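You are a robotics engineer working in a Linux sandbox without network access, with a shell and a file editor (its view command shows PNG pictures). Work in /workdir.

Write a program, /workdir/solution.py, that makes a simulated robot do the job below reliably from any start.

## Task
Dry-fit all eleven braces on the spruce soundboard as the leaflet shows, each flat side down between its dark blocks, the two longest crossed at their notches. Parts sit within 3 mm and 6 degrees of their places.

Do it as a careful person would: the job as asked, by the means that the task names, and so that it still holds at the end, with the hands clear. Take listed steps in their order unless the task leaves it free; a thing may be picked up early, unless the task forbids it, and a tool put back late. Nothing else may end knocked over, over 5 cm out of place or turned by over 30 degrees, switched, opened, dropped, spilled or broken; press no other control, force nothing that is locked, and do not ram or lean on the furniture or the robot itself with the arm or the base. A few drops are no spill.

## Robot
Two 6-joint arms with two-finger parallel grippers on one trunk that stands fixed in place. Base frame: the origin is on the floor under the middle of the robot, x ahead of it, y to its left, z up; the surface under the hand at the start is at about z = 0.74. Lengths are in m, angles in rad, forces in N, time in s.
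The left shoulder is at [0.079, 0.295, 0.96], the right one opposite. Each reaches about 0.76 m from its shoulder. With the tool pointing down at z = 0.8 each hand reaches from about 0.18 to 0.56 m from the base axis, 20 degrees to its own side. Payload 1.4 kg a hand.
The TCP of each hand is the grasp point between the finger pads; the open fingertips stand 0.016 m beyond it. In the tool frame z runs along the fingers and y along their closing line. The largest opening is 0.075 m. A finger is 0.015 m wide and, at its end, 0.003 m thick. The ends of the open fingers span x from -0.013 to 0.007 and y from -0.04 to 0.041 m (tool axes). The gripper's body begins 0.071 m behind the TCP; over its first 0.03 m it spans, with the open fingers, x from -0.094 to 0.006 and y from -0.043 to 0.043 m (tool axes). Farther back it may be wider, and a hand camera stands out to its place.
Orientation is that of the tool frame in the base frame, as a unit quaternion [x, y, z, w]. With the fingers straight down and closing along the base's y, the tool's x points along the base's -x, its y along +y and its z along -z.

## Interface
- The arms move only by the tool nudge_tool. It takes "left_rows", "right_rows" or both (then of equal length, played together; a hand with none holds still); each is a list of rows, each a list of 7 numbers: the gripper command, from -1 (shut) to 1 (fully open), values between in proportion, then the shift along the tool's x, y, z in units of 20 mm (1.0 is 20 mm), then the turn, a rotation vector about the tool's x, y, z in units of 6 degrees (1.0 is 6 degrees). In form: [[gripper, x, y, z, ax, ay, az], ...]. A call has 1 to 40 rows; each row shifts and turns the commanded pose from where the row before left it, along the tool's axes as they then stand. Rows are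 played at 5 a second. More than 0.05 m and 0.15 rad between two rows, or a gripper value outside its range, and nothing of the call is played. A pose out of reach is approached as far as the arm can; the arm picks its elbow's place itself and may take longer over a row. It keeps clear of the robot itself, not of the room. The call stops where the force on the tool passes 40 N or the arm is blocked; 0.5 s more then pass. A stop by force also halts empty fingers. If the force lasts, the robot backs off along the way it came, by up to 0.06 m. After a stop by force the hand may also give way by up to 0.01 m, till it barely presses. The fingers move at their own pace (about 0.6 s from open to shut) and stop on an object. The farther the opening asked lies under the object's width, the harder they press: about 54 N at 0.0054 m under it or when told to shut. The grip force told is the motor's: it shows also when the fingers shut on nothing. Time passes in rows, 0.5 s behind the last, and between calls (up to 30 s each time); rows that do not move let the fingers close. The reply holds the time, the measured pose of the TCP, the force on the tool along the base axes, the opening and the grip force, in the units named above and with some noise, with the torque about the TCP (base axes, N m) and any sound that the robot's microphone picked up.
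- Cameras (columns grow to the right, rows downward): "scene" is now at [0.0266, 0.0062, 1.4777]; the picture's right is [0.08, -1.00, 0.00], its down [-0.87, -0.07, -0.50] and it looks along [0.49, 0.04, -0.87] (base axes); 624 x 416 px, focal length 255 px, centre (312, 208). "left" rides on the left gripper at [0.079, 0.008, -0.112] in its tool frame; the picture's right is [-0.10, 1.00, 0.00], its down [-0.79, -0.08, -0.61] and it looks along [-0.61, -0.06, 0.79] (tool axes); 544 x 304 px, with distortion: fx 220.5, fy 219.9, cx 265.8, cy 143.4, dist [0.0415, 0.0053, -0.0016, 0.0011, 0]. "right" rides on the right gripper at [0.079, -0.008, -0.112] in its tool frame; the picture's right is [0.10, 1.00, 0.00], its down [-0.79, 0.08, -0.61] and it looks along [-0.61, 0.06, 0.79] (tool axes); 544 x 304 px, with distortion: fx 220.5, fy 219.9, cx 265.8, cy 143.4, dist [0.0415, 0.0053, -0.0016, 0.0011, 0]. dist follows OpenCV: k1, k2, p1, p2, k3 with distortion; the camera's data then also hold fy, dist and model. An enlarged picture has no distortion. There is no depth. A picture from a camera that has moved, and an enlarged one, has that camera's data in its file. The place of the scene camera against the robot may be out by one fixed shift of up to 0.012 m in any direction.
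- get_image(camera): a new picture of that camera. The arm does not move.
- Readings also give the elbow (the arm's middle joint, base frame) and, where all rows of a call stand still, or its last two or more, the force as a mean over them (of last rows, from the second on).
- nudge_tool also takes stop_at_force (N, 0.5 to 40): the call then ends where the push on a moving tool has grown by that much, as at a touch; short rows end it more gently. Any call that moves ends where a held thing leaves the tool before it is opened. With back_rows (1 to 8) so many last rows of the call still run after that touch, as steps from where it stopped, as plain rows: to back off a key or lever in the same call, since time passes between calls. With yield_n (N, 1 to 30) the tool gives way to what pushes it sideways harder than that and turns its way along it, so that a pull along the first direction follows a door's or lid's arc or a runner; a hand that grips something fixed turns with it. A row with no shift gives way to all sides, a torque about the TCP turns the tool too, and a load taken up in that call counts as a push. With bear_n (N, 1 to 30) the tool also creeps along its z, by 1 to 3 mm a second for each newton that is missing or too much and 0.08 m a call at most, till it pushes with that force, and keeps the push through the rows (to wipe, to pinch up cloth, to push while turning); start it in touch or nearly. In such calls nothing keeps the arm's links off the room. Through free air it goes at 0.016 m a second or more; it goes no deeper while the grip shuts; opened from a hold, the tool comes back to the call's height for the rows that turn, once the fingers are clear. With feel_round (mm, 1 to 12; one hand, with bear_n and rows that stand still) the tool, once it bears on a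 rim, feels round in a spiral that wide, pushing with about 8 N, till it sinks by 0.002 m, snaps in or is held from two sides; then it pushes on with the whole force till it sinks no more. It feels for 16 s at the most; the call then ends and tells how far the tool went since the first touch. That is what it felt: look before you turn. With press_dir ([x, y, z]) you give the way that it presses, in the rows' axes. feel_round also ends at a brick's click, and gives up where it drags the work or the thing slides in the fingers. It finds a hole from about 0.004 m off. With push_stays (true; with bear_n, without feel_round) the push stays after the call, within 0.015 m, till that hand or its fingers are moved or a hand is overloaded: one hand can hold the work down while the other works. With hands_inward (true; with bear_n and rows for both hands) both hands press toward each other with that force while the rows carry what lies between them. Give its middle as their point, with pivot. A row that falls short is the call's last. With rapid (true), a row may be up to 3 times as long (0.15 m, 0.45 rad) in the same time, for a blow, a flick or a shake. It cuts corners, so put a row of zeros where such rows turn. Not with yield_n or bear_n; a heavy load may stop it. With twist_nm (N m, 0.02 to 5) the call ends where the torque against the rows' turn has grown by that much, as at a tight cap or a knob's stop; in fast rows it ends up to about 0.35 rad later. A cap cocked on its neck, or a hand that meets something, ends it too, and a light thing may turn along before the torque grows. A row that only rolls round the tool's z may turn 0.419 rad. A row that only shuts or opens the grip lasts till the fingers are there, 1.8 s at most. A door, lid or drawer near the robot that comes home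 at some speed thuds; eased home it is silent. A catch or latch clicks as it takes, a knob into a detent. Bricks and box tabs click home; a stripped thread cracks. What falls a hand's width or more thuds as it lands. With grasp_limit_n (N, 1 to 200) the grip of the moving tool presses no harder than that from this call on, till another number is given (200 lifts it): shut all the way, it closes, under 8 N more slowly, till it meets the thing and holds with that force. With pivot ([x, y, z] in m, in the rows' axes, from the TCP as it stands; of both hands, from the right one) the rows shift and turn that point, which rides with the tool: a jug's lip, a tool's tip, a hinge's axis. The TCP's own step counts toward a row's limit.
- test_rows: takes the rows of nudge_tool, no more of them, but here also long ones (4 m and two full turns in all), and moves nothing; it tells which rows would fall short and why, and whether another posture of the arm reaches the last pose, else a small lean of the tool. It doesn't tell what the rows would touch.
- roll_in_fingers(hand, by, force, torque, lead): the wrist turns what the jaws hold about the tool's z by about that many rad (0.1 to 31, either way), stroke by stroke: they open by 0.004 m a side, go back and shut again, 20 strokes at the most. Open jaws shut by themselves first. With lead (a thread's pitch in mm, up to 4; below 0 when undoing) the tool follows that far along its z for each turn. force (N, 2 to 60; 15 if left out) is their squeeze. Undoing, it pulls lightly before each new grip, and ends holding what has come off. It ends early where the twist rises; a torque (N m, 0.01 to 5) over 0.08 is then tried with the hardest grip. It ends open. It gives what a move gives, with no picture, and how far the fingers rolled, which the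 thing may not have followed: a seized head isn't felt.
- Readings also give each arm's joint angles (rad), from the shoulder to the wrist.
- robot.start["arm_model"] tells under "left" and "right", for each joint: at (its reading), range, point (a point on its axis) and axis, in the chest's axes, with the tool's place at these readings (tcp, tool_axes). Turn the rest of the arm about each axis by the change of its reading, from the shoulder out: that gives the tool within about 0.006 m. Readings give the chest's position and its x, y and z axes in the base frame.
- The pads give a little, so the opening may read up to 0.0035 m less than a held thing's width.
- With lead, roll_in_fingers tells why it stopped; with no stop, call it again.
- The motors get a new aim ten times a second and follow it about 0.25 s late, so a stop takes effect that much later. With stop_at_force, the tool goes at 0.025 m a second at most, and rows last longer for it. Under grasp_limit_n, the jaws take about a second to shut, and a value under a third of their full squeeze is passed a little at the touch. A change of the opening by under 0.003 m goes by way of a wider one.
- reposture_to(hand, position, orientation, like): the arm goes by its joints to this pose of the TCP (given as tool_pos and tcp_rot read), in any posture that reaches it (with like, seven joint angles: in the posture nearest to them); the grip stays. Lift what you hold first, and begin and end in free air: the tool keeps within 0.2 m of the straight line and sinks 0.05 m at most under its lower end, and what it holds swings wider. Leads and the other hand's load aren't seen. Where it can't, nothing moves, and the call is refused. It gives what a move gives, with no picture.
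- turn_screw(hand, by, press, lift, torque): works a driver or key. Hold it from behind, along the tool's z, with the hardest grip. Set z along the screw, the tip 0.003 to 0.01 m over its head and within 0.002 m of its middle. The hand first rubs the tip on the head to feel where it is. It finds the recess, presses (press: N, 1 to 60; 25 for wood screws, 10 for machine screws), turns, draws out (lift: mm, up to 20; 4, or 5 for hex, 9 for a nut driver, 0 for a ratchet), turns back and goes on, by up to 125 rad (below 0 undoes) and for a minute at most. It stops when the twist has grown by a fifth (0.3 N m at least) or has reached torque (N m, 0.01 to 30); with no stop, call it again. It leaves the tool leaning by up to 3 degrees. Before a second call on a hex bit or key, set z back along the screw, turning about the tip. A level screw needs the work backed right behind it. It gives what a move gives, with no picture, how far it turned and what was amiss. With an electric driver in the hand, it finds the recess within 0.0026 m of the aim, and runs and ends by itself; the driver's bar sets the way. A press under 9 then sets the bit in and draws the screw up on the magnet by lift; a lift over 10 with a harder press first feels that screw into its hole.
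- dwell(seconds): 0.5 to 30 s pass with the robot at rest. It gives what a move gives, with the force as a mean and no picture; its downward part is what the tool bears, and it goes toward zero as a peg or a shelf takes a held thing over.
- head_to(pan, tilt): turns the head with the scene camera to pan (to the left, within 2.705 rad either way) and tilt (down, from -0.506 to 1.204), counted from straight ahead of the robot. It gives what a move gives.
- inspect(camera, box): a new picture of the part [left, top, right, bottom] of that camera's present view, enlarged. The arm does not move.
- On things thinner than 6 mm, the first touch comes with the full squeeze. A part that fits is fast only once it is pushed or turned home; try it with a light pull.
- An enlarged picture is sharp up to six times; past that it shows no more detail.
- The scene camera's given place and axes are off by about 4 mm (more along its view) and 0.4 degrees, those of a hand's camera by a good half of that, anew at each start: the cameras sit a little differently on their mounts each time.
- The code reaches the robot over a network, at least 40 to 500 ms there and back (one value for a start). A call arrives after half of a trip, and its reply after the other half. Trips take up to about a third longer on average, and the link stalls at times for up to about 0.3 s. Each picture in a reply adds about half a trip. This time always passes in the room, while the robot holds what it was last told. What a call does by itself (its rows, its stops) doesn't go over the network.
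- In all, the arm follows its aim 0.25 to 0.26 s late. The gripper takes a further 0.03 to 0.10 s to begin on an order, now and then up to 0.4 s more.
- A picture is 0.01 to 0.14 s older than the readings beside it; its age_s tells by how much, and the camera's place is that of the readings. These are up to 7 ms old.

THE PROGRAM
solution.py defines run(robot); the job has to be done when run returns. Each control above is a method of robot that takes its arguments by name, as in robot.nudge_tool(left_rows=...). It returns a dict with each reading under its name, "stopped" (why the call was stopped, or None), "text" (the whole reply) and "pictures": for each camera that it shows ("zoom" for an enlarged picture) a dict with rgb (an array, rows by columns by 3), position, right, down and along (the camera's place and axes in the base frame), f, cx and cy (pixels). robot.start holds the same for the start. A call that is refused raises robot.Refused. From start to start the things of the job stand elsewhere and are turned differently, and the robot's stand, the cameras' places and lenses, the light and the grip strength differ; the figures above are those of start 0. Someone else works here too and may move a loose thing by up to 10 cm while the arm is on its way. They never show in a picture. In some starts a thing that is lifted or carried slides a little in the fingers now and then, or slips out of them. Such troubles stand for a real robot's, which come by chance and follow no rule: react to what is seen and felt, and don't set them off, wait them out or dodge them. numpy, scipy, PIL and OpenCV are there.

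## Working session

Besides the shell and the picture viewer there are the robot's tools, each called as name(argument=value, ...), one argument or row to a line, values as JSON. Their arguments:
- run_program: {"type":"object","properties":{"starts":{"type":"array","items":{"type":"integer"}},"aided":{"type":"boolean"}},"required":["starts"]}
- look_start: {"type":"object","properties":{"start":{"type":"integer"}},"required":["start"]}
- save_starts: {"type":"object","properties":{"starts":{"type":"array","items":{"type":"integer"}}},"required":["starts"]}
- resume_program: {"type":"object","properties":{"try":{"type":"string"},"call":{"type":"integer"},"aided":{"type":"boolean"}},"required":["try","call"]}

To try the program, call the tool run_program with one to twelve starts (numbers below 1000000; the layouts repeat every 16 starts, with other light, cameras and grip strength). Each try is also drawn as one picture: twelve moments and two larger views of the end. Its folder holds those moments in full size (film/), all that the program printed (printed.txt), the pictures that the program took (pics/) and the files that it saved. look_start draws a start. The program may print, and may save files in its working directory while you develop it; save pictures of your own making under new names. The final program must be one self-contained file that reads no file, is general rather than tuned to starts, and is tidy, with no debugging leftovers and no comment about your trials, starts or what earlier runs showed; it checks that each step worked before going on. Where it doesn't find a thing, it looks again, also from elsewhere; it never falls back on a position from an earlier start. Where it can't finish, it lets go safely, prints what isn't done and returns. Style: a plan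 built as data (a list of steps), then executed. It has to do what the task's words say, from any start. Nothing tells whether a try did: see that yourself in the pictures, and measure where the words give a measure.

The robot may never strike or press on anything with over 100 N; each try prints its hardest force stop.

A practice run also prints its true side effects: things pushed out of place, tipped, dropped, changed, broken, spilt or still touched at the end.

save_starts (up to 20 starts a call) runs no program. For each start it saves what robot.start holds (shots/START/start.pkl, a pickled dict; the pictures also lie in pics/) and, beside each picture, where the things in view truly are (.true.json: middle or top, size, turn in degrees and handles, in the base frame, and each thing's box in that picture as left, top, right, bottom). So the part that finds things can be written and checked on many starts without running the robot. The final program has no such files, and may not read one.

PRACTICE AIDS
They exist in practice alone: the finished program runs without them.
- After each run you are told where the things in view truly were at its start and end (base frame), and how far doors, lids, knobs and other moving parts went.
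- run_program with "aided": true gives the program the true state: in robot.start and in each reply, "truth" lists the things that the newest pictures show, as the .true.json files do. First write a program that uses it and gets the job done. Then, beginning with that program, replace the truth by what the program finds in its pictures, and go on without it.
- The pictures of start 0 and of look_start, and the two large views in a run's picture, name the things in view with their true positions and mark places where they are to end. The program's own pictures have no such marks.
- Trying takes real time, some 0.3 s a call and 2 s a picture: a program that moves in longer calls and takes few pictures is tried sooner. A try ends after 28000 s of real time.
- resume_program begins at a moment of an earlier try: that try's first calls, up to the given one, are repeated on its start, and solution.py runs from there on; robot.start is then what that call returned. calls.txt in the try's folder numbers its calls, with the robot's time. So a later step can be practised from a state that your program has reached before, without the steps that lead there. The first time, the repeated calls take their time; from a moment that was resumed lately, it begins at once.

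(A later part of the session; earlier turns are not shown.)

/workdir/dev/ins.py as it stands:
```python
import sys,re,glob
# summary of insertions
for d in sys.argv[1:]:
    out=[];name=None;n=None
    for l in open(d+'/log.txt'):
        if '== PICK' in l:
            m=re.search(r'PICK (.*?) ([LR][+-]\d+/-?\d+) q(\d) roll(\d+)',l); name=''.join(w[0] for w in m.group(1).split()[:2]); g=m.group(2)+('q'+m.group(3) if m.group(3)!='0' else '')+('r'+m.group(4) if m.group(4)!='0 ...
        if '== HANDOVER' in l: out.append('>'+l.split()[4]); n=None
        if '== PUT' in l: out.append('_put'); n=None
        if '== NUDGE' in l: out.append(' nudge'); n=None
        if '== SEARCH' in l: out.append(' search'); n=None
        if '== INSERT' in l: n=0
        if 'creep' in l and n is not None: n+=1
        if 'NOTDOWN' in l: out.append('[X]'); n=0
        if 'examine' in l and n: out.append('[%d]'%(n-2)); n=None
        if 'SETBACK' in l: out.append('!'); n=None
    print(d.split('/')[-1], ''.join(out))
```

run_program(
  starts=[53,69,35,23,24,27,44,33,34,22,31,51],
  aided=true,
)

```text
start 53: the program ran to its end; ended at 1115 s after 702 calls; force stops 0; side effects: none; picture: runs/023_start53/film.png
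truly, at the start (base frame, m): long cross brace middle [0.5, 0.389, 0.758], turned 0.0 degrees; thick shoulder bar middle [0.39, 0.534, 0.748], turned -9.0 degrees; short finger brace middle [0.373, 0.437, 0.756], turned -178.0 degrees; short tone bar middle [0.766, 0.442, 0.746], turned -77.0 degrees; long finger brace middle [0.478, 0.472, 0.756], turned 22.0 degrees; long finger brace middle [0.388, 0.485, 0.756], turned 0.0 degrees; short cross brace middle [0.505, -0.198, 0.758], turned 2.0 degrees; long tone bar middle [0.694, -0.244, 0.755], turned -20.0 degrees; short finger brace middle [0.394, -0.228, 0.756], turned 175.0 degrees; medium tone bar middle [0.434, -0.366, 0.753], turned -66.0 degrees; flat neck graft middle [0.572, -0.334, 0.75], turned 171.0 degrees; spruce soundboard middle [0.505, 0.1, 0.752], turned -90.0 degrees; grey brace board middle [0.5, 0.437, 0.747], turned -90.0 degrees; black brace board middle [0.507, -0.246, 0.747], turned -88.0 degrees
truly, at the end (base frame, m): long cross brace middle [0.479, 0.083, 0.768], turned -135.0 degrees; thick shoulder bar middle [0.506, 0.248, 0.768], turned 0.0 degrees; short finger brace middle [0.37, 0.436, 0.756], turned -178.0 degrees; short tone bar middle [0.666, 0.406, 0.743], turned -83.0 degrees; long finger brace middle [0.475, 0.471, 0.756], turned 22.0 degrees; long finger brace middle [0.385, 0.485, 0.756], turned 0.0 degrees; short cross brace middle [0.524, 0.089, 0.768], turned -45.0 degrees; long tone bar middle [0.497, -0.013, 0.767], turned 8.0 degrees; short finger brace middle [0.394, -0.228, 0.756], turned 175.0 degrees; medium tone bar middle [0.525, -0.05, 0.767], turned 8.0 degrees; flat neck graft middle [0.506, 0.288, 0.764], turned 0.0 degrees; grey brace board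 middle [0.497, 0.436, 0.747], turned -90.0 degrees
setback: the hands cannot get at the short tone bar
setback: the hands cannot get at the short tone bar
setback: the hands cannot get at the short tone bar
setback: the hands cannot get at the short tone bar
setback: the hands cannot get at the short tone bar
setback: the hands cannot get at the short tone bar
setback: the hands cannot get at the short tone bar
setback: the hands cannot get at the short tone bar
setback: the hands cannot get at the short tone bar
setback: the hands cannot get at the short tone bar
setback: the hands cannot get at the short tone bar
setback: the hands cannot get at the short tone bar
Not fitted: short tone bar, long finger brace, long finger brace, short finger brace, short finger brace
end 1113.9 real 864 cpu 95

start 69: the program ran to its end; ended at 2071 s after 1028 calls; force stops 0; side effects: none; picture: runs/023_start69/film.png
truly, at the start (base frame, m): long cross brace middle [0.5, 0.389, 0.758], turned 0.0 degrees; thick shoulder bar middle [0.39, 0.534, 0.748], turned -9.0 degrees; short finger brace middle [0.373, 0.437, 0.756], turned -178.0 degrees; short tone bar middle [0.765, 0.442, 0.746], turned -77.0 degrees; long finger brace middle [0.478, 0.472, 0.756], turned 22.0 degrees; long finger brace middle [0.388, 0.485, 0.756], turned 0.0 degrees; short cross brace middle [0.505, -0.198, 0.758], turned 2.0 degrees; long tone bar middle [0.695, -0.244, 0.755], turned -20.0 degrees; short finger brace middle [0.394, -0.228, 0.756], turned 175.0 degrees; medium tone bar middle [0.434, -0.366, 0.753], turned -66.0 degrees; flat neck graft middle [0.573, -0.334, 0.75], turned 171.0 degrees; black brace board middle [0.507, -0.246, 0.747], turned -88.0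 degrees; spruce soundboard middle [0.505, 0.1, 0.752], turned -90.0 degrees; grey brace board middle [0.5, 0.437, 0.747], turned -90.0 degrees
truly, at the end (base frame, m): long cross brace middle [0.48, 0.082, 0.768], turned -135.0 degrees; thick shoulder bar middle [0.505, 0.248, 0.768], turned 0.0 degrees; short finger brace middle [0.608, 0.043, 0.766], turned 45.0 degrees; short tone bar middle [0.525, -0.086, 0.766], turned 8.0 degrees; long finger brace middle [0.431, 0.084, 0.766], turned -45.0 degrees; long finger brace middle [0.579, 0.083, 0.766], turned 45.0 degrees; short cross brace middle [0.524, 0.088, 0.768], turned -45.0 degrees; long tone bar middle [0.497, -0.013, 0.767], turned 8.0 degrees; short finger brace middle [0.401, 0.044, 0.766], turned -45.0 degrees; medium tone bar middle [0.524, -0.05, 0.767], turned 8.0 degrees; flat neck graft middle [0.506, 0.288, 0.764], turned 0.0 degrees; grey brace board middle [0.499, 0.437, 0.747], turned -90.0 degrees
setback: the long tone bar lies otherwise than it seemed
setback: the short tone bar lies otherwise than it seemed
setback: something holds up the left hand
setback: the fingers did not get hold of the short finger brace
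All eleven braces sit between their blocks.
end 2066.9 real 1408 cpu 137

start 35: the program ran to its end; ended at 1769 s after 949 calls; force stops 0; side effects: none; picture: runs/023_start35/film.png
truly, at the start (base frame, m): long cross brace middle [0.546, 0.32, 0.758], turned 1.0 degrees; thick shoulder bar middle [0.664, 0.508, 0.748], turned -168.0 degrees; short finger brace middle [0.453, 0.358, 0.756], turned -118.0 degrees; short tone bar middle [0.406, 0.569, 0.746], turned -135.0 degrees; long finger brace middle [0.534, 0.416, 0.756], turned 1.0 degrees; long finger brace middle [0.432, 0.414, 0.756], turned 1.0 degrees; short cross brace middle [0.55, -0.239, 0.758], turned 0.0 degrees; long tone bar middle [0.55, -0.192, 0.747], turned 0.0 degrees; short finger brace middle [0.445, -0.287, 0.756], turned 0.0 degrees; medium tone bar middle [0.601, -0.432, 0.747], turned 42.0 degrees; flat neck graft middle [0.45, -0.428, 0.744], turned 80.0 degrees; grey brace board middle [0.545, 0.368, 0.747], turned -89.0 degrees; black brace board middle [0.55, -0.287, 0.747], turned -90.0 degrees
truly, at the end (base frame, m): long cross brace middle [0.53, 0.032, 0.768], turned -135.0 degrees; thick shoulder bar middle [0.554, 0.198, 0.768], turned -180.0 degrees; short finger brace middle [0.451, -0.007, 0.766], turned 135.0 degrees; short tone bar middle [0.573, -0.137, 0.766], turned 8.0 degrees; long finger brace middle [0.479, 0.034, 0.766], turned -45.0 degrees; long finger brace middle [0.629, 0.033, 0.766], turned -135.0 degrees; short cross brace middle [0.574, 0.038, 0.768], turned -45.0 degrees; long tone bar middle [0.548, -0.063, 0.767], turned 8.0 degrees; medium tone bar middle [0.574, -0.1, 0.767], turned 8.0 degrees; flat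 neck graft middle [0.555, 0.238, 0.764], turned 180.0 degrees
setback: the fingers did not get hold of the thick shoulder bar
All eleven braces sit between their blocks.
end 1767.2 real 1314 cpu 128

start 23: the program ran to its end; ended at 1963 s after 1023 calls; force stops 0; side effects: none; picture: runs/023_start23/film.png
truly, at the start (base frame, m): long cross brace middle [0.5, 0.342, 0.758], turned 10.0 degrees; thick shoulder bar middle [0.543, 0.399, 0.758], turned 10.0 degrees; short finger brace middle [0.378, 0.37, 0.756], turned 10.0 degrees; short tone bar middle [0.647, 0.491, 0.746], turned -57.0 degrees; long finger brace middle [0.488, 0.415, 0.753], turned 22.0 degrees; long finger brace middle [0.373, 0.418, 0.756], turned 10.0 degrees; short cross brace middle [0.483, -0.225, 0.758], turned -3.0 degrees; long tone bar middle [0.542, -0.276, 0.757], turned -3.0 degrees; short finger brace middle [0.375, -0.268, 0.756], turned -3.0 degrees; medium tone bar middle [0.391, -0.419, 0.747], turned 137.0 degrees; flat neck graft middle [0.556, -0.444, 0.744], turned 63.0 degrees; grey brace board middle [0.492, 0.39, 0.747], turned -80.0 degrees; black brace board middle [0.48, -0.273, 0.747], turned -93.0 degrees
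truly, at the end (base frame, m): long cross brace middle [0.48, 0.032, 0.768], turned -135.0 degrees; thick shoulder bar middle [0.504, 0.199, 0.768], turned 0.0 degrees; short finger brace middle [0.402, -0.007, 0.766], turned -45.0 degrees; short tone bar middle [0.523, -0.136, 0.766], turned 8.0 degrees; long finger brace middle [0.429, 0.034, 0.766], turned -45.0 degrees; long finger brace middle [0.579, 0.033, 0.766], turned -135.0 degrees; short cross brace middle [0.524, 0.039, 0.768], turned -45.0 degrees; long tone bar middle [0.496, -0.063, 0.767], turned -172.0 degrees; short finger brace middle [0.609, -0.007, 0.766], turned 45.0 degrees; medium tone bar middle [0.525, -0.1, 0.767], turned -172.0 degrees; flat neck graft middle [0.506, 0.238, 0.764], turned -180.0 degrees; grey brace board middle [0.492, 0.39, 0.747], turned -80.0 degrees
setback: the flat neck graft does not lie where it was
setback: the long tone bar needs a new grip
setback: something holds up the left hand
All eleven braces sit between their blocks.
end 1961.2 real 1471 cpu 188

start 24: the program ran to its end; ended at 2021 s after 1036 calls; force stops 0; side effects: none; picture: runs/023_start24/film.png
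truly, at the start (base frame, m): long cross brace middle [0.5, 0.289, 0.758], turned 0.0 degrees; thick shoulder bar middle [0.491, 0.449, 0.748], turned 161.0 degrees; short finger brace middle [0.4, 0.322, 0.756], turned -34.0 degrees; short tone bar middle [0.609, 0.337, 0.756], turned -148.0 degrees; long finger brace middle [0.49, 0.385, 0.756], turned 0.0 degrees; long finger brace middle [0.409, 0.369, 0.756], turned 178.0 degrees; short cross brace middle [0.506, -0.288, 0.758], turned -2.0 degrees; long tone bar middle [0.411, -0.25, 0.743], turned 178.0 degrees; short finger brace middle [0.35, -0.339, 0.756], turned 160.0 degrees; medium tone bar middle [0.612, -0.374, 0.757], turned -157.0 degrees; flat neck graft middle [0.405, -0.439, 0.751], turned 80.0 degrees; spruce soundboard middle [0.505, 0.0, 0.752], turned -90.0 degrees; black brace board middle [0.505, -0.336, 0.747], turned -92.0 degrees; grey brace board middle [0.5, 0.337, 0.747], turned -90.0 degrees
truly, at the end (base frame, m): long cross brace middle [0.48, -0.018, 0.768], turned -135.0 degrees; thick shoulder bar middle [0.505, 0.148, 0.768], turned -180.0 degrees; short finger brace middle [0.401, -0.056, 0.766], turned -45.0 degrees; short tone bar middle [0.523, -0.187, 0.766], turned 8.0 degrees; long finger brace middle [0.579, -0.017, 0.766], turned -135.0 degrees; long finger brace middle [0.43, -0.016, 0.766], turned 135.0 degrees; short cross brace middle [0.524, -0.011, 0.768], turned -45.0 degrees; long tone bar middle [0.497, -0.113, 0.767], turned 8.0 degrees; short finger brace middle [0.608, -0.057, 0.766], turned -135.0 degrees; medium tone bar middle [0.524, -0.15, 0.767], turned -172.0 degrees; flat neck graft middle [0.506, 0.188, 0.764], turned -180.0 degrees;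 grey brace board middle [0.501, 0.338, 0.747], turned -90.0 degrees
All eleven braces sit between their blocks.
end 2019.1 real 1572 cpu 115

start 27: the program ran to its end; ended at 1992 s after 992 calls; force stops 0; side effects: none; picture: runs/023_start27/film.png
truly, at the start (base frame, m): long cross brace middle [0.495, 0.175, 0.758], turned -1.0 degrees; thick shoulder bar middle [0.478, 0.378, 0.748], turned -168.0 degrees; short finger brace middle [0.381, 0.225, 0.756], turned -1.0 degrees; short tone bar middle [0.432, 0.319, 0.746], turned -10.0 degrees; long finger brace middle [0.487, 0.271, 0.756], turned -1.0 degrees; long finger brace middle [0.385, 0.273, 0.756], turned -1.0 degrees; short cross brace middle [0.485, -0.38, 0.758], turned -169.0 degrees; long tone bar middle [0.685, -0.441, 0.747], turned -89.0 degrees; short finger brace middle [0.372, -0.437, 0.756], turned -6.0 degrees; medium tone bar middle [0.547, -0.546, 0.753], turned 48.0 degrees; flat neck graft middle [0.429, -0.635, 0.744], turned -73.0 degrees; grey brace board middle [0.496, 0.223, 0.747], turned -91.0 degrees; black brace board middle [0.5, -0.437, 0.747], turned -90.0 degrees
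truly, at the end (base frame, m): long cross brace middle [0.48, -0.118, 0.768], turned -135.0 degrees; thick shoulder bar middle [0.505, 0.048, 0.768], turned -180.0 degrees; short finger brace middle [0.401, -0.156, 0.766], turned -45.0 degrees; short tone bar middle [0.524, -0.286, 0.766], turned -172.0 degrees; long finger brace middle [0.579, -0.117, 0.766], turned -135.0 degrees; long finger brace middle [0.431, -0.116, 0.766], turned -45.0 degrees; short cross brace middle [0.524, -0.112, 0.768], turned -45.0 degrees; long tone bar middle [0.497, -0.213, 0.767], turned 8.0 degrees; short finger brace middle [0.609, -0.157, 0.766], turned 45.0 degrees; medium tone bar middle [0.524, -0.25, 0.767], turned -172.0 degrees; flat neck graft middle [0.506, 0.088, 0.764], turned 0.0 degrees; black brace board middle [0.5, -0.437, 0.747], turned -90.0 degrees
setback: something holds up the right hand
setback: the medium tone bar does not lie where it was
All eleven braces sit between their blocks.
end 1988.3 real 1450 cpu 153

start 44: the program ran to its end; ended at 8691 s after 3912 calls; force stops 0; side effects: none; picture: runs/023_start44/film.png
truly, at the start (base frame, m): long cross brace middle [0.486, 0.238, 0.758], turned 0.0 degrees; thick shoulder bar middle [0.377, 0.202, 0.746], turned 1.0 degrees; short finger brace middle [0.371, 0.285, 0.756], turned 0.0 degrees; short tone bar middle [0.39, 0.395, 0.746], turned -18.0 degrees; long finger brace middle [0.476, 0.334, 0.756], turned 0.0 degrees; long finger brace middle [0.374, 0.333, 0.756], turned 0.0 degrees; short cross brace middle [0.531, -0.358, 0.758], turned -5.0 degrees; long tone bar middle [0.588, -0.411, 0.757], turned -5.0 degrees; short finger brace middle [0.422, -0.396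, 0.756], turned -5.0 degrees; medium tone bar middle [0.367, -0.487, 0.743], turned 135.0 degrees; flat neck graft middle [0.399, -0.305, 0.744], turned -179.0 degrees; spruce soundboard middle [0.505, -0.05, 0.752], turned -90.0 degrees; grey brace board middle [0.486, 0.286, 0.747], turned -90.0 degrees; black brace board middle [0.526, -0.406, 0.747], turned -95.0 degrees
truly, at the end (base frame, m): long cross brace middle [0.438, -0.556, 0.744], turned -180.0 degrees; thick shoulder bar middle [0.377, 0.202, 0.746], turned 1.0 degrees; short finger brace middle [0.371, 0.285, 0.756], turned 0.0 degrees; short tone bar middle [0.39, 0.395, 0.746], turned -18.0 degrees; long finger brace middle [0.476, 0.334, 0.756], turned 0.0 degrees; long finger brace middle [0.374, 0.333, 0.756], turned 0.0 degrees; short cross brace middle [0.329, 0.026, 0.748], turned 90.0 degrees; long tone bar middle [0.588, -0.411, 0.757], turned -5.0 degrees; short finger brace middle [0.422, -0.396, 0.756], turned -5.0 degrees; medium tone bar middle [0.367, -0.487, 0.743], turned 135.0 degrees; flat neck graft middle [0.399, -0.305, 0.744], turned -179.0 degrees; black brace board middle [0.526, -0.406, 0.747], turned -95.0 degrees
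setback: the short cross brace does not go down between its blocks
setback: the short cross brace gets no nearer to its place
setback: the short cross brace gets no nearer to its place
setback: the short cross brace gets no nearer to its place
setback: the short cross brace gets no nearer to its place
setback: the short cross brace gets no nearer to its place
setback: the short cross brace gets no nearer to its place
setback: the short cross brace gets no nearer to its place
setback: the short cross brace gets no nearer to its place
setback: the short cross brace gets no nearer to its place
setback: the short cross brace gets no nearer to its place
setback: the short cross brace gets no nearer to its place
Not fitted: long cross brace, short cross brace, flat neck graft, thick shoulder bar, long tone bar, medium tone bar, short tone bar, long finger brace, long finger brace, short finger brace, short finger brace
end 8688.7 real 7224 cpu 1416

start 33: the program ran to its end; ended at 1477 s after 772 calls; force stops 0; side effects: none; picture: runs/023_start33/film.png
truly, at the start (base frame, m): long cross brace middle [0.456, 0.33, 0.758], turned 4.0 degrees; thick shoulder bar middle [0.504, 0.382, 0.758], turned 4.0 degrees; short finger brace middle [0.338, 0.369, 0.756], turned 4.0 degrees; short tone bar middle [0.479, 0.482, 0.752], turned 151.0 degrees; long finger brace middle [0.439, 0.425, 0.756], turned 4.0 degrees; long finger brace middle [0.333, 0.437, 0.756], turned 72.0 degrees; short cross brace middle [0.439, -0.219, 0.758], turned 0.0 degrees; long tone bar middle [0.435, -0.429, 0.747], turned -29.0 degrees; short finger brace middle [0.394, -0.274, 0.756], turned 76.0 degrees; medium tone bar middle [0.495, -0.317, 0.757], turned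 -24.0 degrees; flat neck graft middle [0.317, -0.351, 0.753], turned 84.0 degrees; spruce soundboard middle [0.455, 0.05, 0.752], turned -90.0 degrees; black brace board middle [0.439, -0.267, 0.747], turned -90.0 degrees; grey brace board middle [0.452, 0.378, 0.747], turned -86.0 degrees
truly, at the end (base frame, m): long cross brace middle [0.43, 0.032, 0.768], turned -135.0 degrees; thick shoulder bar middle [0.455, 0.198, 0.768], turned 0.0 degrees; short finger brace middle [0.351, -0.006, 0.766], turned -45.0 degrees; short tone bar middle [0.473, -0.136, 0.766], turned -172.0 degrees; long finger brace middle [0.381, 0.033, 0.766], turned -45.0 degrees; long finger brace middle [0.529, 0.033, 0.766], turned -135.0 degrees; short cross brace middle [0.474, 0.039, 0.768], turned -45.0 degrees; long tone bar middle [0.447, -0.063, 0.767], turned 8.0 degrees; short finger brace middle [0.559, -0.007, 0.766], turned 45.0 degrees; medium tone bar middle [0.476, -0.1, 0.767], turned 8.0 degrees; flat neck graft middle [0.456, 0.238, 0.764], turned 180.0 degrees; grey brace board middle [0.452, 0.378, 0.747], turned -86.0 degrees
setback: the short tone bar lies otherwise than it seemed
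All eleven braces sit between their blocks.
end 1474.3 real 1115 cpu 95

start 34: the program ran to its end; ended at 1619 s after 825 calls; force stops 0; side effects: none; picture: runs/023_start34/film.png
truly, at the start (base frame, m): long cross brace middle [0.454, 0.246, 0.758], turned -5.0 degrees; thick shoulder bar middle [0.396, 0.384, 0.748], turned -7.0 degrees; short finger brace middle [0.344, 0.304, 0.756], turned -5.0 degrees; short tone bar middle [0.58, 0.332, 0.756], turned -8.0 degrees; long finger brace middle [0.453, 0.343, 0.756], turned -5.0 degrees; long finger brace middle [0.352, 0.352, 0.756], turned -5.0 degrees; short cross brace middle [0.499, -0.331, 0.758], turned -1.0 degrees; long tone bar middle [0.386, -0.534, 0.747], turned -132.0 degrees; short finger brace middle [0.393, -0.377, 0.756], turned -1.0 degrees; medium tone bar middle [0.568, -0.504, 0.747], turned 7.0 degrees; flat neck graft middle [0.518, -0.408, 0.754], turned 164.0 degrees; grey brace board middle [0.459, 0.294, 0.747], turned -95.0 degrees; spruce soundboard middle [0.455, -0.05, 0.752], turned -90.0 degrees; black brace board middle [0.498, -0.379, 0.747], turned -91.0 degrees
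truly, at the end (base frame, m): long cross brace middle [0.43, -0.068, 0.768], turned -135.0 degrees; thick shoulder bar middle [0.455, 0.098, 0.768], turned 0.0 degrees; short finger brace middle [0.351, -0.106, 0.766], turned -45.0 degrees; short tone bar middle [0.475, -0.236, 0.766], turned -172.0 degrees; long finger brace middle [0.529, -0.067, 0.766], turned -135.0 degrees; long finger brace middle [0.38, -0.066, 0.766], turned -45.0 degrees; short cross brace middle [0.474, -0.062, 0.768], turned -45.0 degrees; long tone bar middle [0.448, -0.163, 0.767], turned -172.0 degrees; short finger brace middle [0.558, -0.107, 0.766], turned 45.0 degrees; medium tone bar middle [0.476, -0.2, 0.767], turned 8.0 degrees; flat neck graft middle [0.454, 0.138, 0.764], turned 180.0 degrees; black brace board middle [0.498, -0.379, 0.747], turned -91.0 degrees; grey brace board middle [0.459, 0.294, 0.747], turned -95.0 degrees
All eleven braces sit between their blocks.
end 1615.7 real 1186 cpu 90

start 22: the program ran to its end; ended at 1451 s after 824 calls; force stops 0; side effects: none; picture: runs/023_start22/film.png
truly, at the start (base frame, m): long cross brace middle [0.452, 0.378, 0.758], turned 0.0 degrees; thick shoulder bar middle [0.487, 0.575, 0.748], turned 3.0 degrees; short finger brace middle [0.338, 0.426, 0.756], turned 0.0 degrees; short tone bar middle [0.55, 0.491, 0.756], turned 112.0 degrees; long finger brace middle [0.434, 0.455, 0.756], turned -175.0 degrees; long finger brace middle [0.341, 0.474, 0.756], turned 0.0 degrees; short cross brace middle [0.473, -0.177, 0.758], turned 4.0 degrees; long tone bar middle [0.538, -0.221, 0.757], turned 4.0 degrees; short finger brace middle [0.371, -0.232, 0.756], turned 4.0 degrees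; medium tone bar middle [0.347, -0.327, 0.754], turned -131.0 degrees; flat neck graft middle [0.454, -0.349, 0.75], turned 96.0 degrees; spruce soundboard middle [0.455, 0.1, 0.752], turned -90.0 degrees; grey brace board middle [0.453, 0.426, 0.747], turned -90.0 degrees; black brace board middle [0.476, -0.225, 0.747], turned -86.0 degrees; blue patch lead middle [0.588, -0.65, 0.743]
truly, at the end (base frame, m): long cross brace middle [0.429, 0.082, 0.768], turned -135.0 degrees; thick shoulder bar middle [0.454, 0.248, 0.768], turned 0.0 degrees; short finger brace middle [0.351, 0.044, 0.766], turned -45.0 degrees; short tone bar middle [0.474, -0.086, 0.766], turned -172.0 degrees; long finger brace middle [0.53, 0.084, 0.766], turned -135.0 degrees; long finger brace middle [0.379, 0.084, 0.766], turned -45.0 degrees; short cross brace middle [0.474, 0.089, 0.768], turned -45.0 degrees; long tone bar middle [0.448, -0.013, 0.767], turned 8.0 degrees; short finger brace middle [0.559, 0.043, 0.766], turned 45.0 degrees; medium tone bar middle [0.476, -0.05, 0.767], turned -172.0 degrees; flat neck graft middle [0.455, 0.288, 0.764], turned 0.0 degrees; grey brace board middle [0.453, 0.426, 0.747], turned -90.0 degrees
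setback: the flat neck graft does not lie where it was
All eleven braces sit between their blocks.
end 1449.3 real 1095 cpu 88

start 31: the program ran to its end; ended at 1732 s after 800 calls; force stops 0; side effects: none; picture: runs/023_start31/film.png
truly, at the start (base frame, m): long cross brace middle [0.401, 0.283, 0.758], turned -6.0 degrees; thick shoulder bar middle [0.458, 0.326, 0.758], turned -6.0 degrees; short finger brace middle [0.292, 0.343, 0.756], turned -6.0 degrees; short tone bar middle [0.49, 0.423, 0.753], turned 102.0 degrees; long finger brace middle [0.401, 0.38, 0.756], turned -6.0 degrees; long finger brace middle [0.315, 0.4, 0.756], turned -155.0 degrees; short cross brace middle [0.396, -0.281, 0.758], turned 4.0 degrees; long tone bar middle [0.546, -0.339, 0.757], turned -174.0 degrees; short finger brace middle [0.373, -0.335, 0.756], turned 111.0 degrees; medium tone bar middle [0.486, -0.428, 0.754], turned -118.0 degrees; flat neck graft middle [0.343, -0.453, 0.744], turned -3.0 degrees; spruce soundboard middle [0.405, 0.0, 0.752], turned -90.0 degrees; black brace board middle [0.399, -0.329, 0.747], turned -86.0 degrees; grey brace board middle [0.406, 0.331, 0.747], turned -96.0 degrees
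truly, at the end (base frame, m): long cross brace middle [0.38, -0.018, 0.768], turned -135.0 degrees; thick shoulder bar middle [0.405, 0.148, 0.768], turned 0.0 degrees; short finger brace middle [0.302, -0.057, 0.766], turned -45.0 degrees; short tone bar middle [0.424, -0.186, 0.766], turned 8.0 degrees; long finger brace middle [0.48, -0.017, 0.766], turned -135.0 degrees; long finger brace middle [0.33, -0.016, 0.766], turned 135.0 degrees; short cross brace middle [0.424, -0.012, 0.768], turned -45.0 degrees; long tone bar middle [0.397, -0.113, 0.767], turned -172.0 degrees; short finger brace middle [0.508, -0.057, 0.766], turned -135.0 degrees; medium tone bar middle [0.425, -0.15, 0.767], turned -172.0 degrees; flat neck graft middle [0.406, 0.188, 0.764], turned -180.0 degrees; black brace board middle [0.399, -0.329, 0.747], turned -86.0 degrees; grey brace board middle [0.406, 0.331, 0.747], turned -96.0 degrees; blue patch lead middle [0.538, -0.75, 0.743]
setback: the medium tone bar lies otherwise than it seemed
All eleven braces sit between their blocks.
end 1726.1 real 1211 cpu 113

start 51: the program ran to its end; ended at 1995 s after 997 calls; force stops 0; side effects: none; picture: runs/023_start51/film.png
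truly, at the start (base frame, m): long cross brace middle [0.546, 0.32, 0.758], turned 1.0 degrees; thick shoulder bar middle [0.664, 0.508, 0.748], turned -168.0 degrees; short finger brace middle [0.453, 0.358, 0.756], turned -118.0 degrees; short tone bar middle [0.406, 0.569, 0.746], turned -135.0 degrees; long finger brace middle [0.534, 0.416, 0.756], turned 1.0 degrees; long finger brace middle [0.432, 0.414, 0.756], turned 1.0 degrees; short cross brace middle [0.55, -0.239, 0.758], turned 0.0 degrees; long tone bar middle [0.55, -0.192, 0.747], turned 0.0 degrees; short finger brace middle [0.445, -0.287, 0.756], turned 0.0 degrees; medium tone bar middle [0.601, -0.432, 0.747], turned 42.0 degrees; flat neck graft middle [0.45, -0.428, 0.744], turned 80.0 degrees; grey brace board middle [0.545, 0.368, 0.747], turned -89.0 degrees; black brace board middle [0.55, -0.287, 0.747], turned -90.0 degrees
truly, at the end (base frame, m): long cross brace middle [0.53, 0.032, 0.768], turned -135.0 degrees; thick shoulder bar middle [0.554, 0.198, 0.768], turned -180.0 degrees; short finger brace middle [0.45, -0.006, 0.766], turned 135.0 degrees; short tone bar middle [0.573, -0.136, 0.766], turned 8.0 degrees; long finger brace middle [0.48, 0.034, 0.766], turned -45.0 degrees; long finger brace middle [0.629, 0.033, 0.766], turned -135.0 degrees; short cross brace middle [0.574, 0.038, 0.768], turned -45.0 degrees; long tone bar middle [0.546, -0.063, 0.767], turned 8.0 degrees; short finger brace middle [0.658, -0.007, 0.766], turned 45.0 degrees; medium tone bar middle [0.574, -0.101, 0.767], turned 8.0 degrees; flat neck graft middle [0.554, 0.238, 0.764], turned -180.0 degrees; grey brace board middle [0.545, 0.368, 0.747], turned -89.0 degrees
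setback: the short cross brace needs a new grip
All eleven braces sit between their blocks.
end 1991.5 real 1411 cpu 125
```

```bash
cd /workdir && ls && ls runs | tail -20 && df -h . | tail -1 && wc -l src/*.py && python3 dev/ins.py runs/023_start44 runs/023_start53 2>&1 | tail -60
```

```text
dev
mk.sh
pics
runs
shots
solution.py
src
start0
019_start5
019_start7
019_start8
019_start9
022_start21
022_start37
022_start5
022_start53
023_start22
023_start23
023_start24
023_start27
023_start31
023_start33
023_start34
023_start35
023_start44
023_start51
023_start53
023_start69
/dev/vda        252G  4.3G   77G   6% /
   214 src/a_kin.py
   276 src/b_fit.py
   198 src/c_shapes.py
   413 src/d_survey.py
   391 src/e_arm.py
   366 src/f_plan.py
   510 src/g_work.py
  2368 total
023_start44  lc:L+0/-0_put lc:R+0/14[0] sc:R+9/14[X][X][X]!_put lc:R+9/14q3_put lc:R+9/0q3_put lc:R+9/0q3_put lc:R+9/0q3_put lc:R+9/0q3_put lc:R+18/0q3_put lc:R+18/0q3_put lc:R+18/0q3_put lc:R+9/27q3_put lc:R+9/0q3_put lc:R+18/14q3_put lc:R+9/14q3_put lc:R+18/0q3_put lc:R+9/0q3_put lc:R+18/14q3_put lc:R+18/0q3_put lc:R+18/0q3_put lc:R+9/0q3_put lc:R+18/0q3_put lc:R+18/14q3_put lc:R+18/0q3_put lc:R+9/0q3_put lc:R+18/14q3_put lc:R+18/0q3_put lc:R+9/14q3_put lc:R+18/14q3_put lc:R+9/27q3_put lc:R+18/14q3_put lc:R+9/27q3_put lc:R+9/14q3_put lc:R+9/14q3_put lc:R+18/27q3_put lc:R+18/0q3_put lc:R+18/27q3_put lc:R+18/14q3_put lc:R+9/14q3_put lc:R+18/0q3_put lc:R+9/0q3_put lc:R+54/14q3_put lc:R+18/0q3_put lc:R+9/0q3_put lc:R+9/0q3_put lc:R+9/27q3_put lc:R+18/27q3_put lc:R+54/14q3_put lc:R+54/14q3_put lc:R+9/0q3_put lc:R+9/0q3_put lc:R+18/27q3_put lc:R+18/14q3_put lc:R+54/27q3_put lc:R+72/14q3_put lc:R+18/14q3_put lc:R+9/27q3_put lc:R+9/14q3_put lc:R+9/27q3_put lc:R+18/14q3_put lc:R+9/0q3_put lc:R+9/14q3_put lc:R+54/14q3_put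 lc:R+9/14q3_put lc:R+9/14q3_put lc:R+18/14q3_put lc:R+18/0q3_put lc:R+9/0q3_put lc:R+54/14q3_put lc:R+18/14q3_put lc:R+18/0q3_put lc:R+54/37q3_put lc:R+9/37q3_put lc:R+9/0q3_put lc:R+9/0q3_put lc:R+18/14q3_put lc:R+18/0q3_put lc:R+9/0q3_put lc:R-9/0q3_put lc:R+63/27q3_put lc:R+9/27q3_put lc:R+9/14q3_put lc:R+72/14q3_put lc:R+9/14q3_put lc:R+18/14q3_put lc:R+18/14q3_put lc:R+9/37q3_put lc:R+63/37q3_put lc:R+54/14q3_put lc:R+18/14q3_put lc:R+18/44q3_put
023_start53  lc:L+0/-0[0] sc:R+0/-0_put sc:L+9/37[3] fn:R+7/14_put fn:L+3/-0[0] ts:L+0/0[0] lt:R-10/48[0] mt:R+0/14[0] nudge nudge
```

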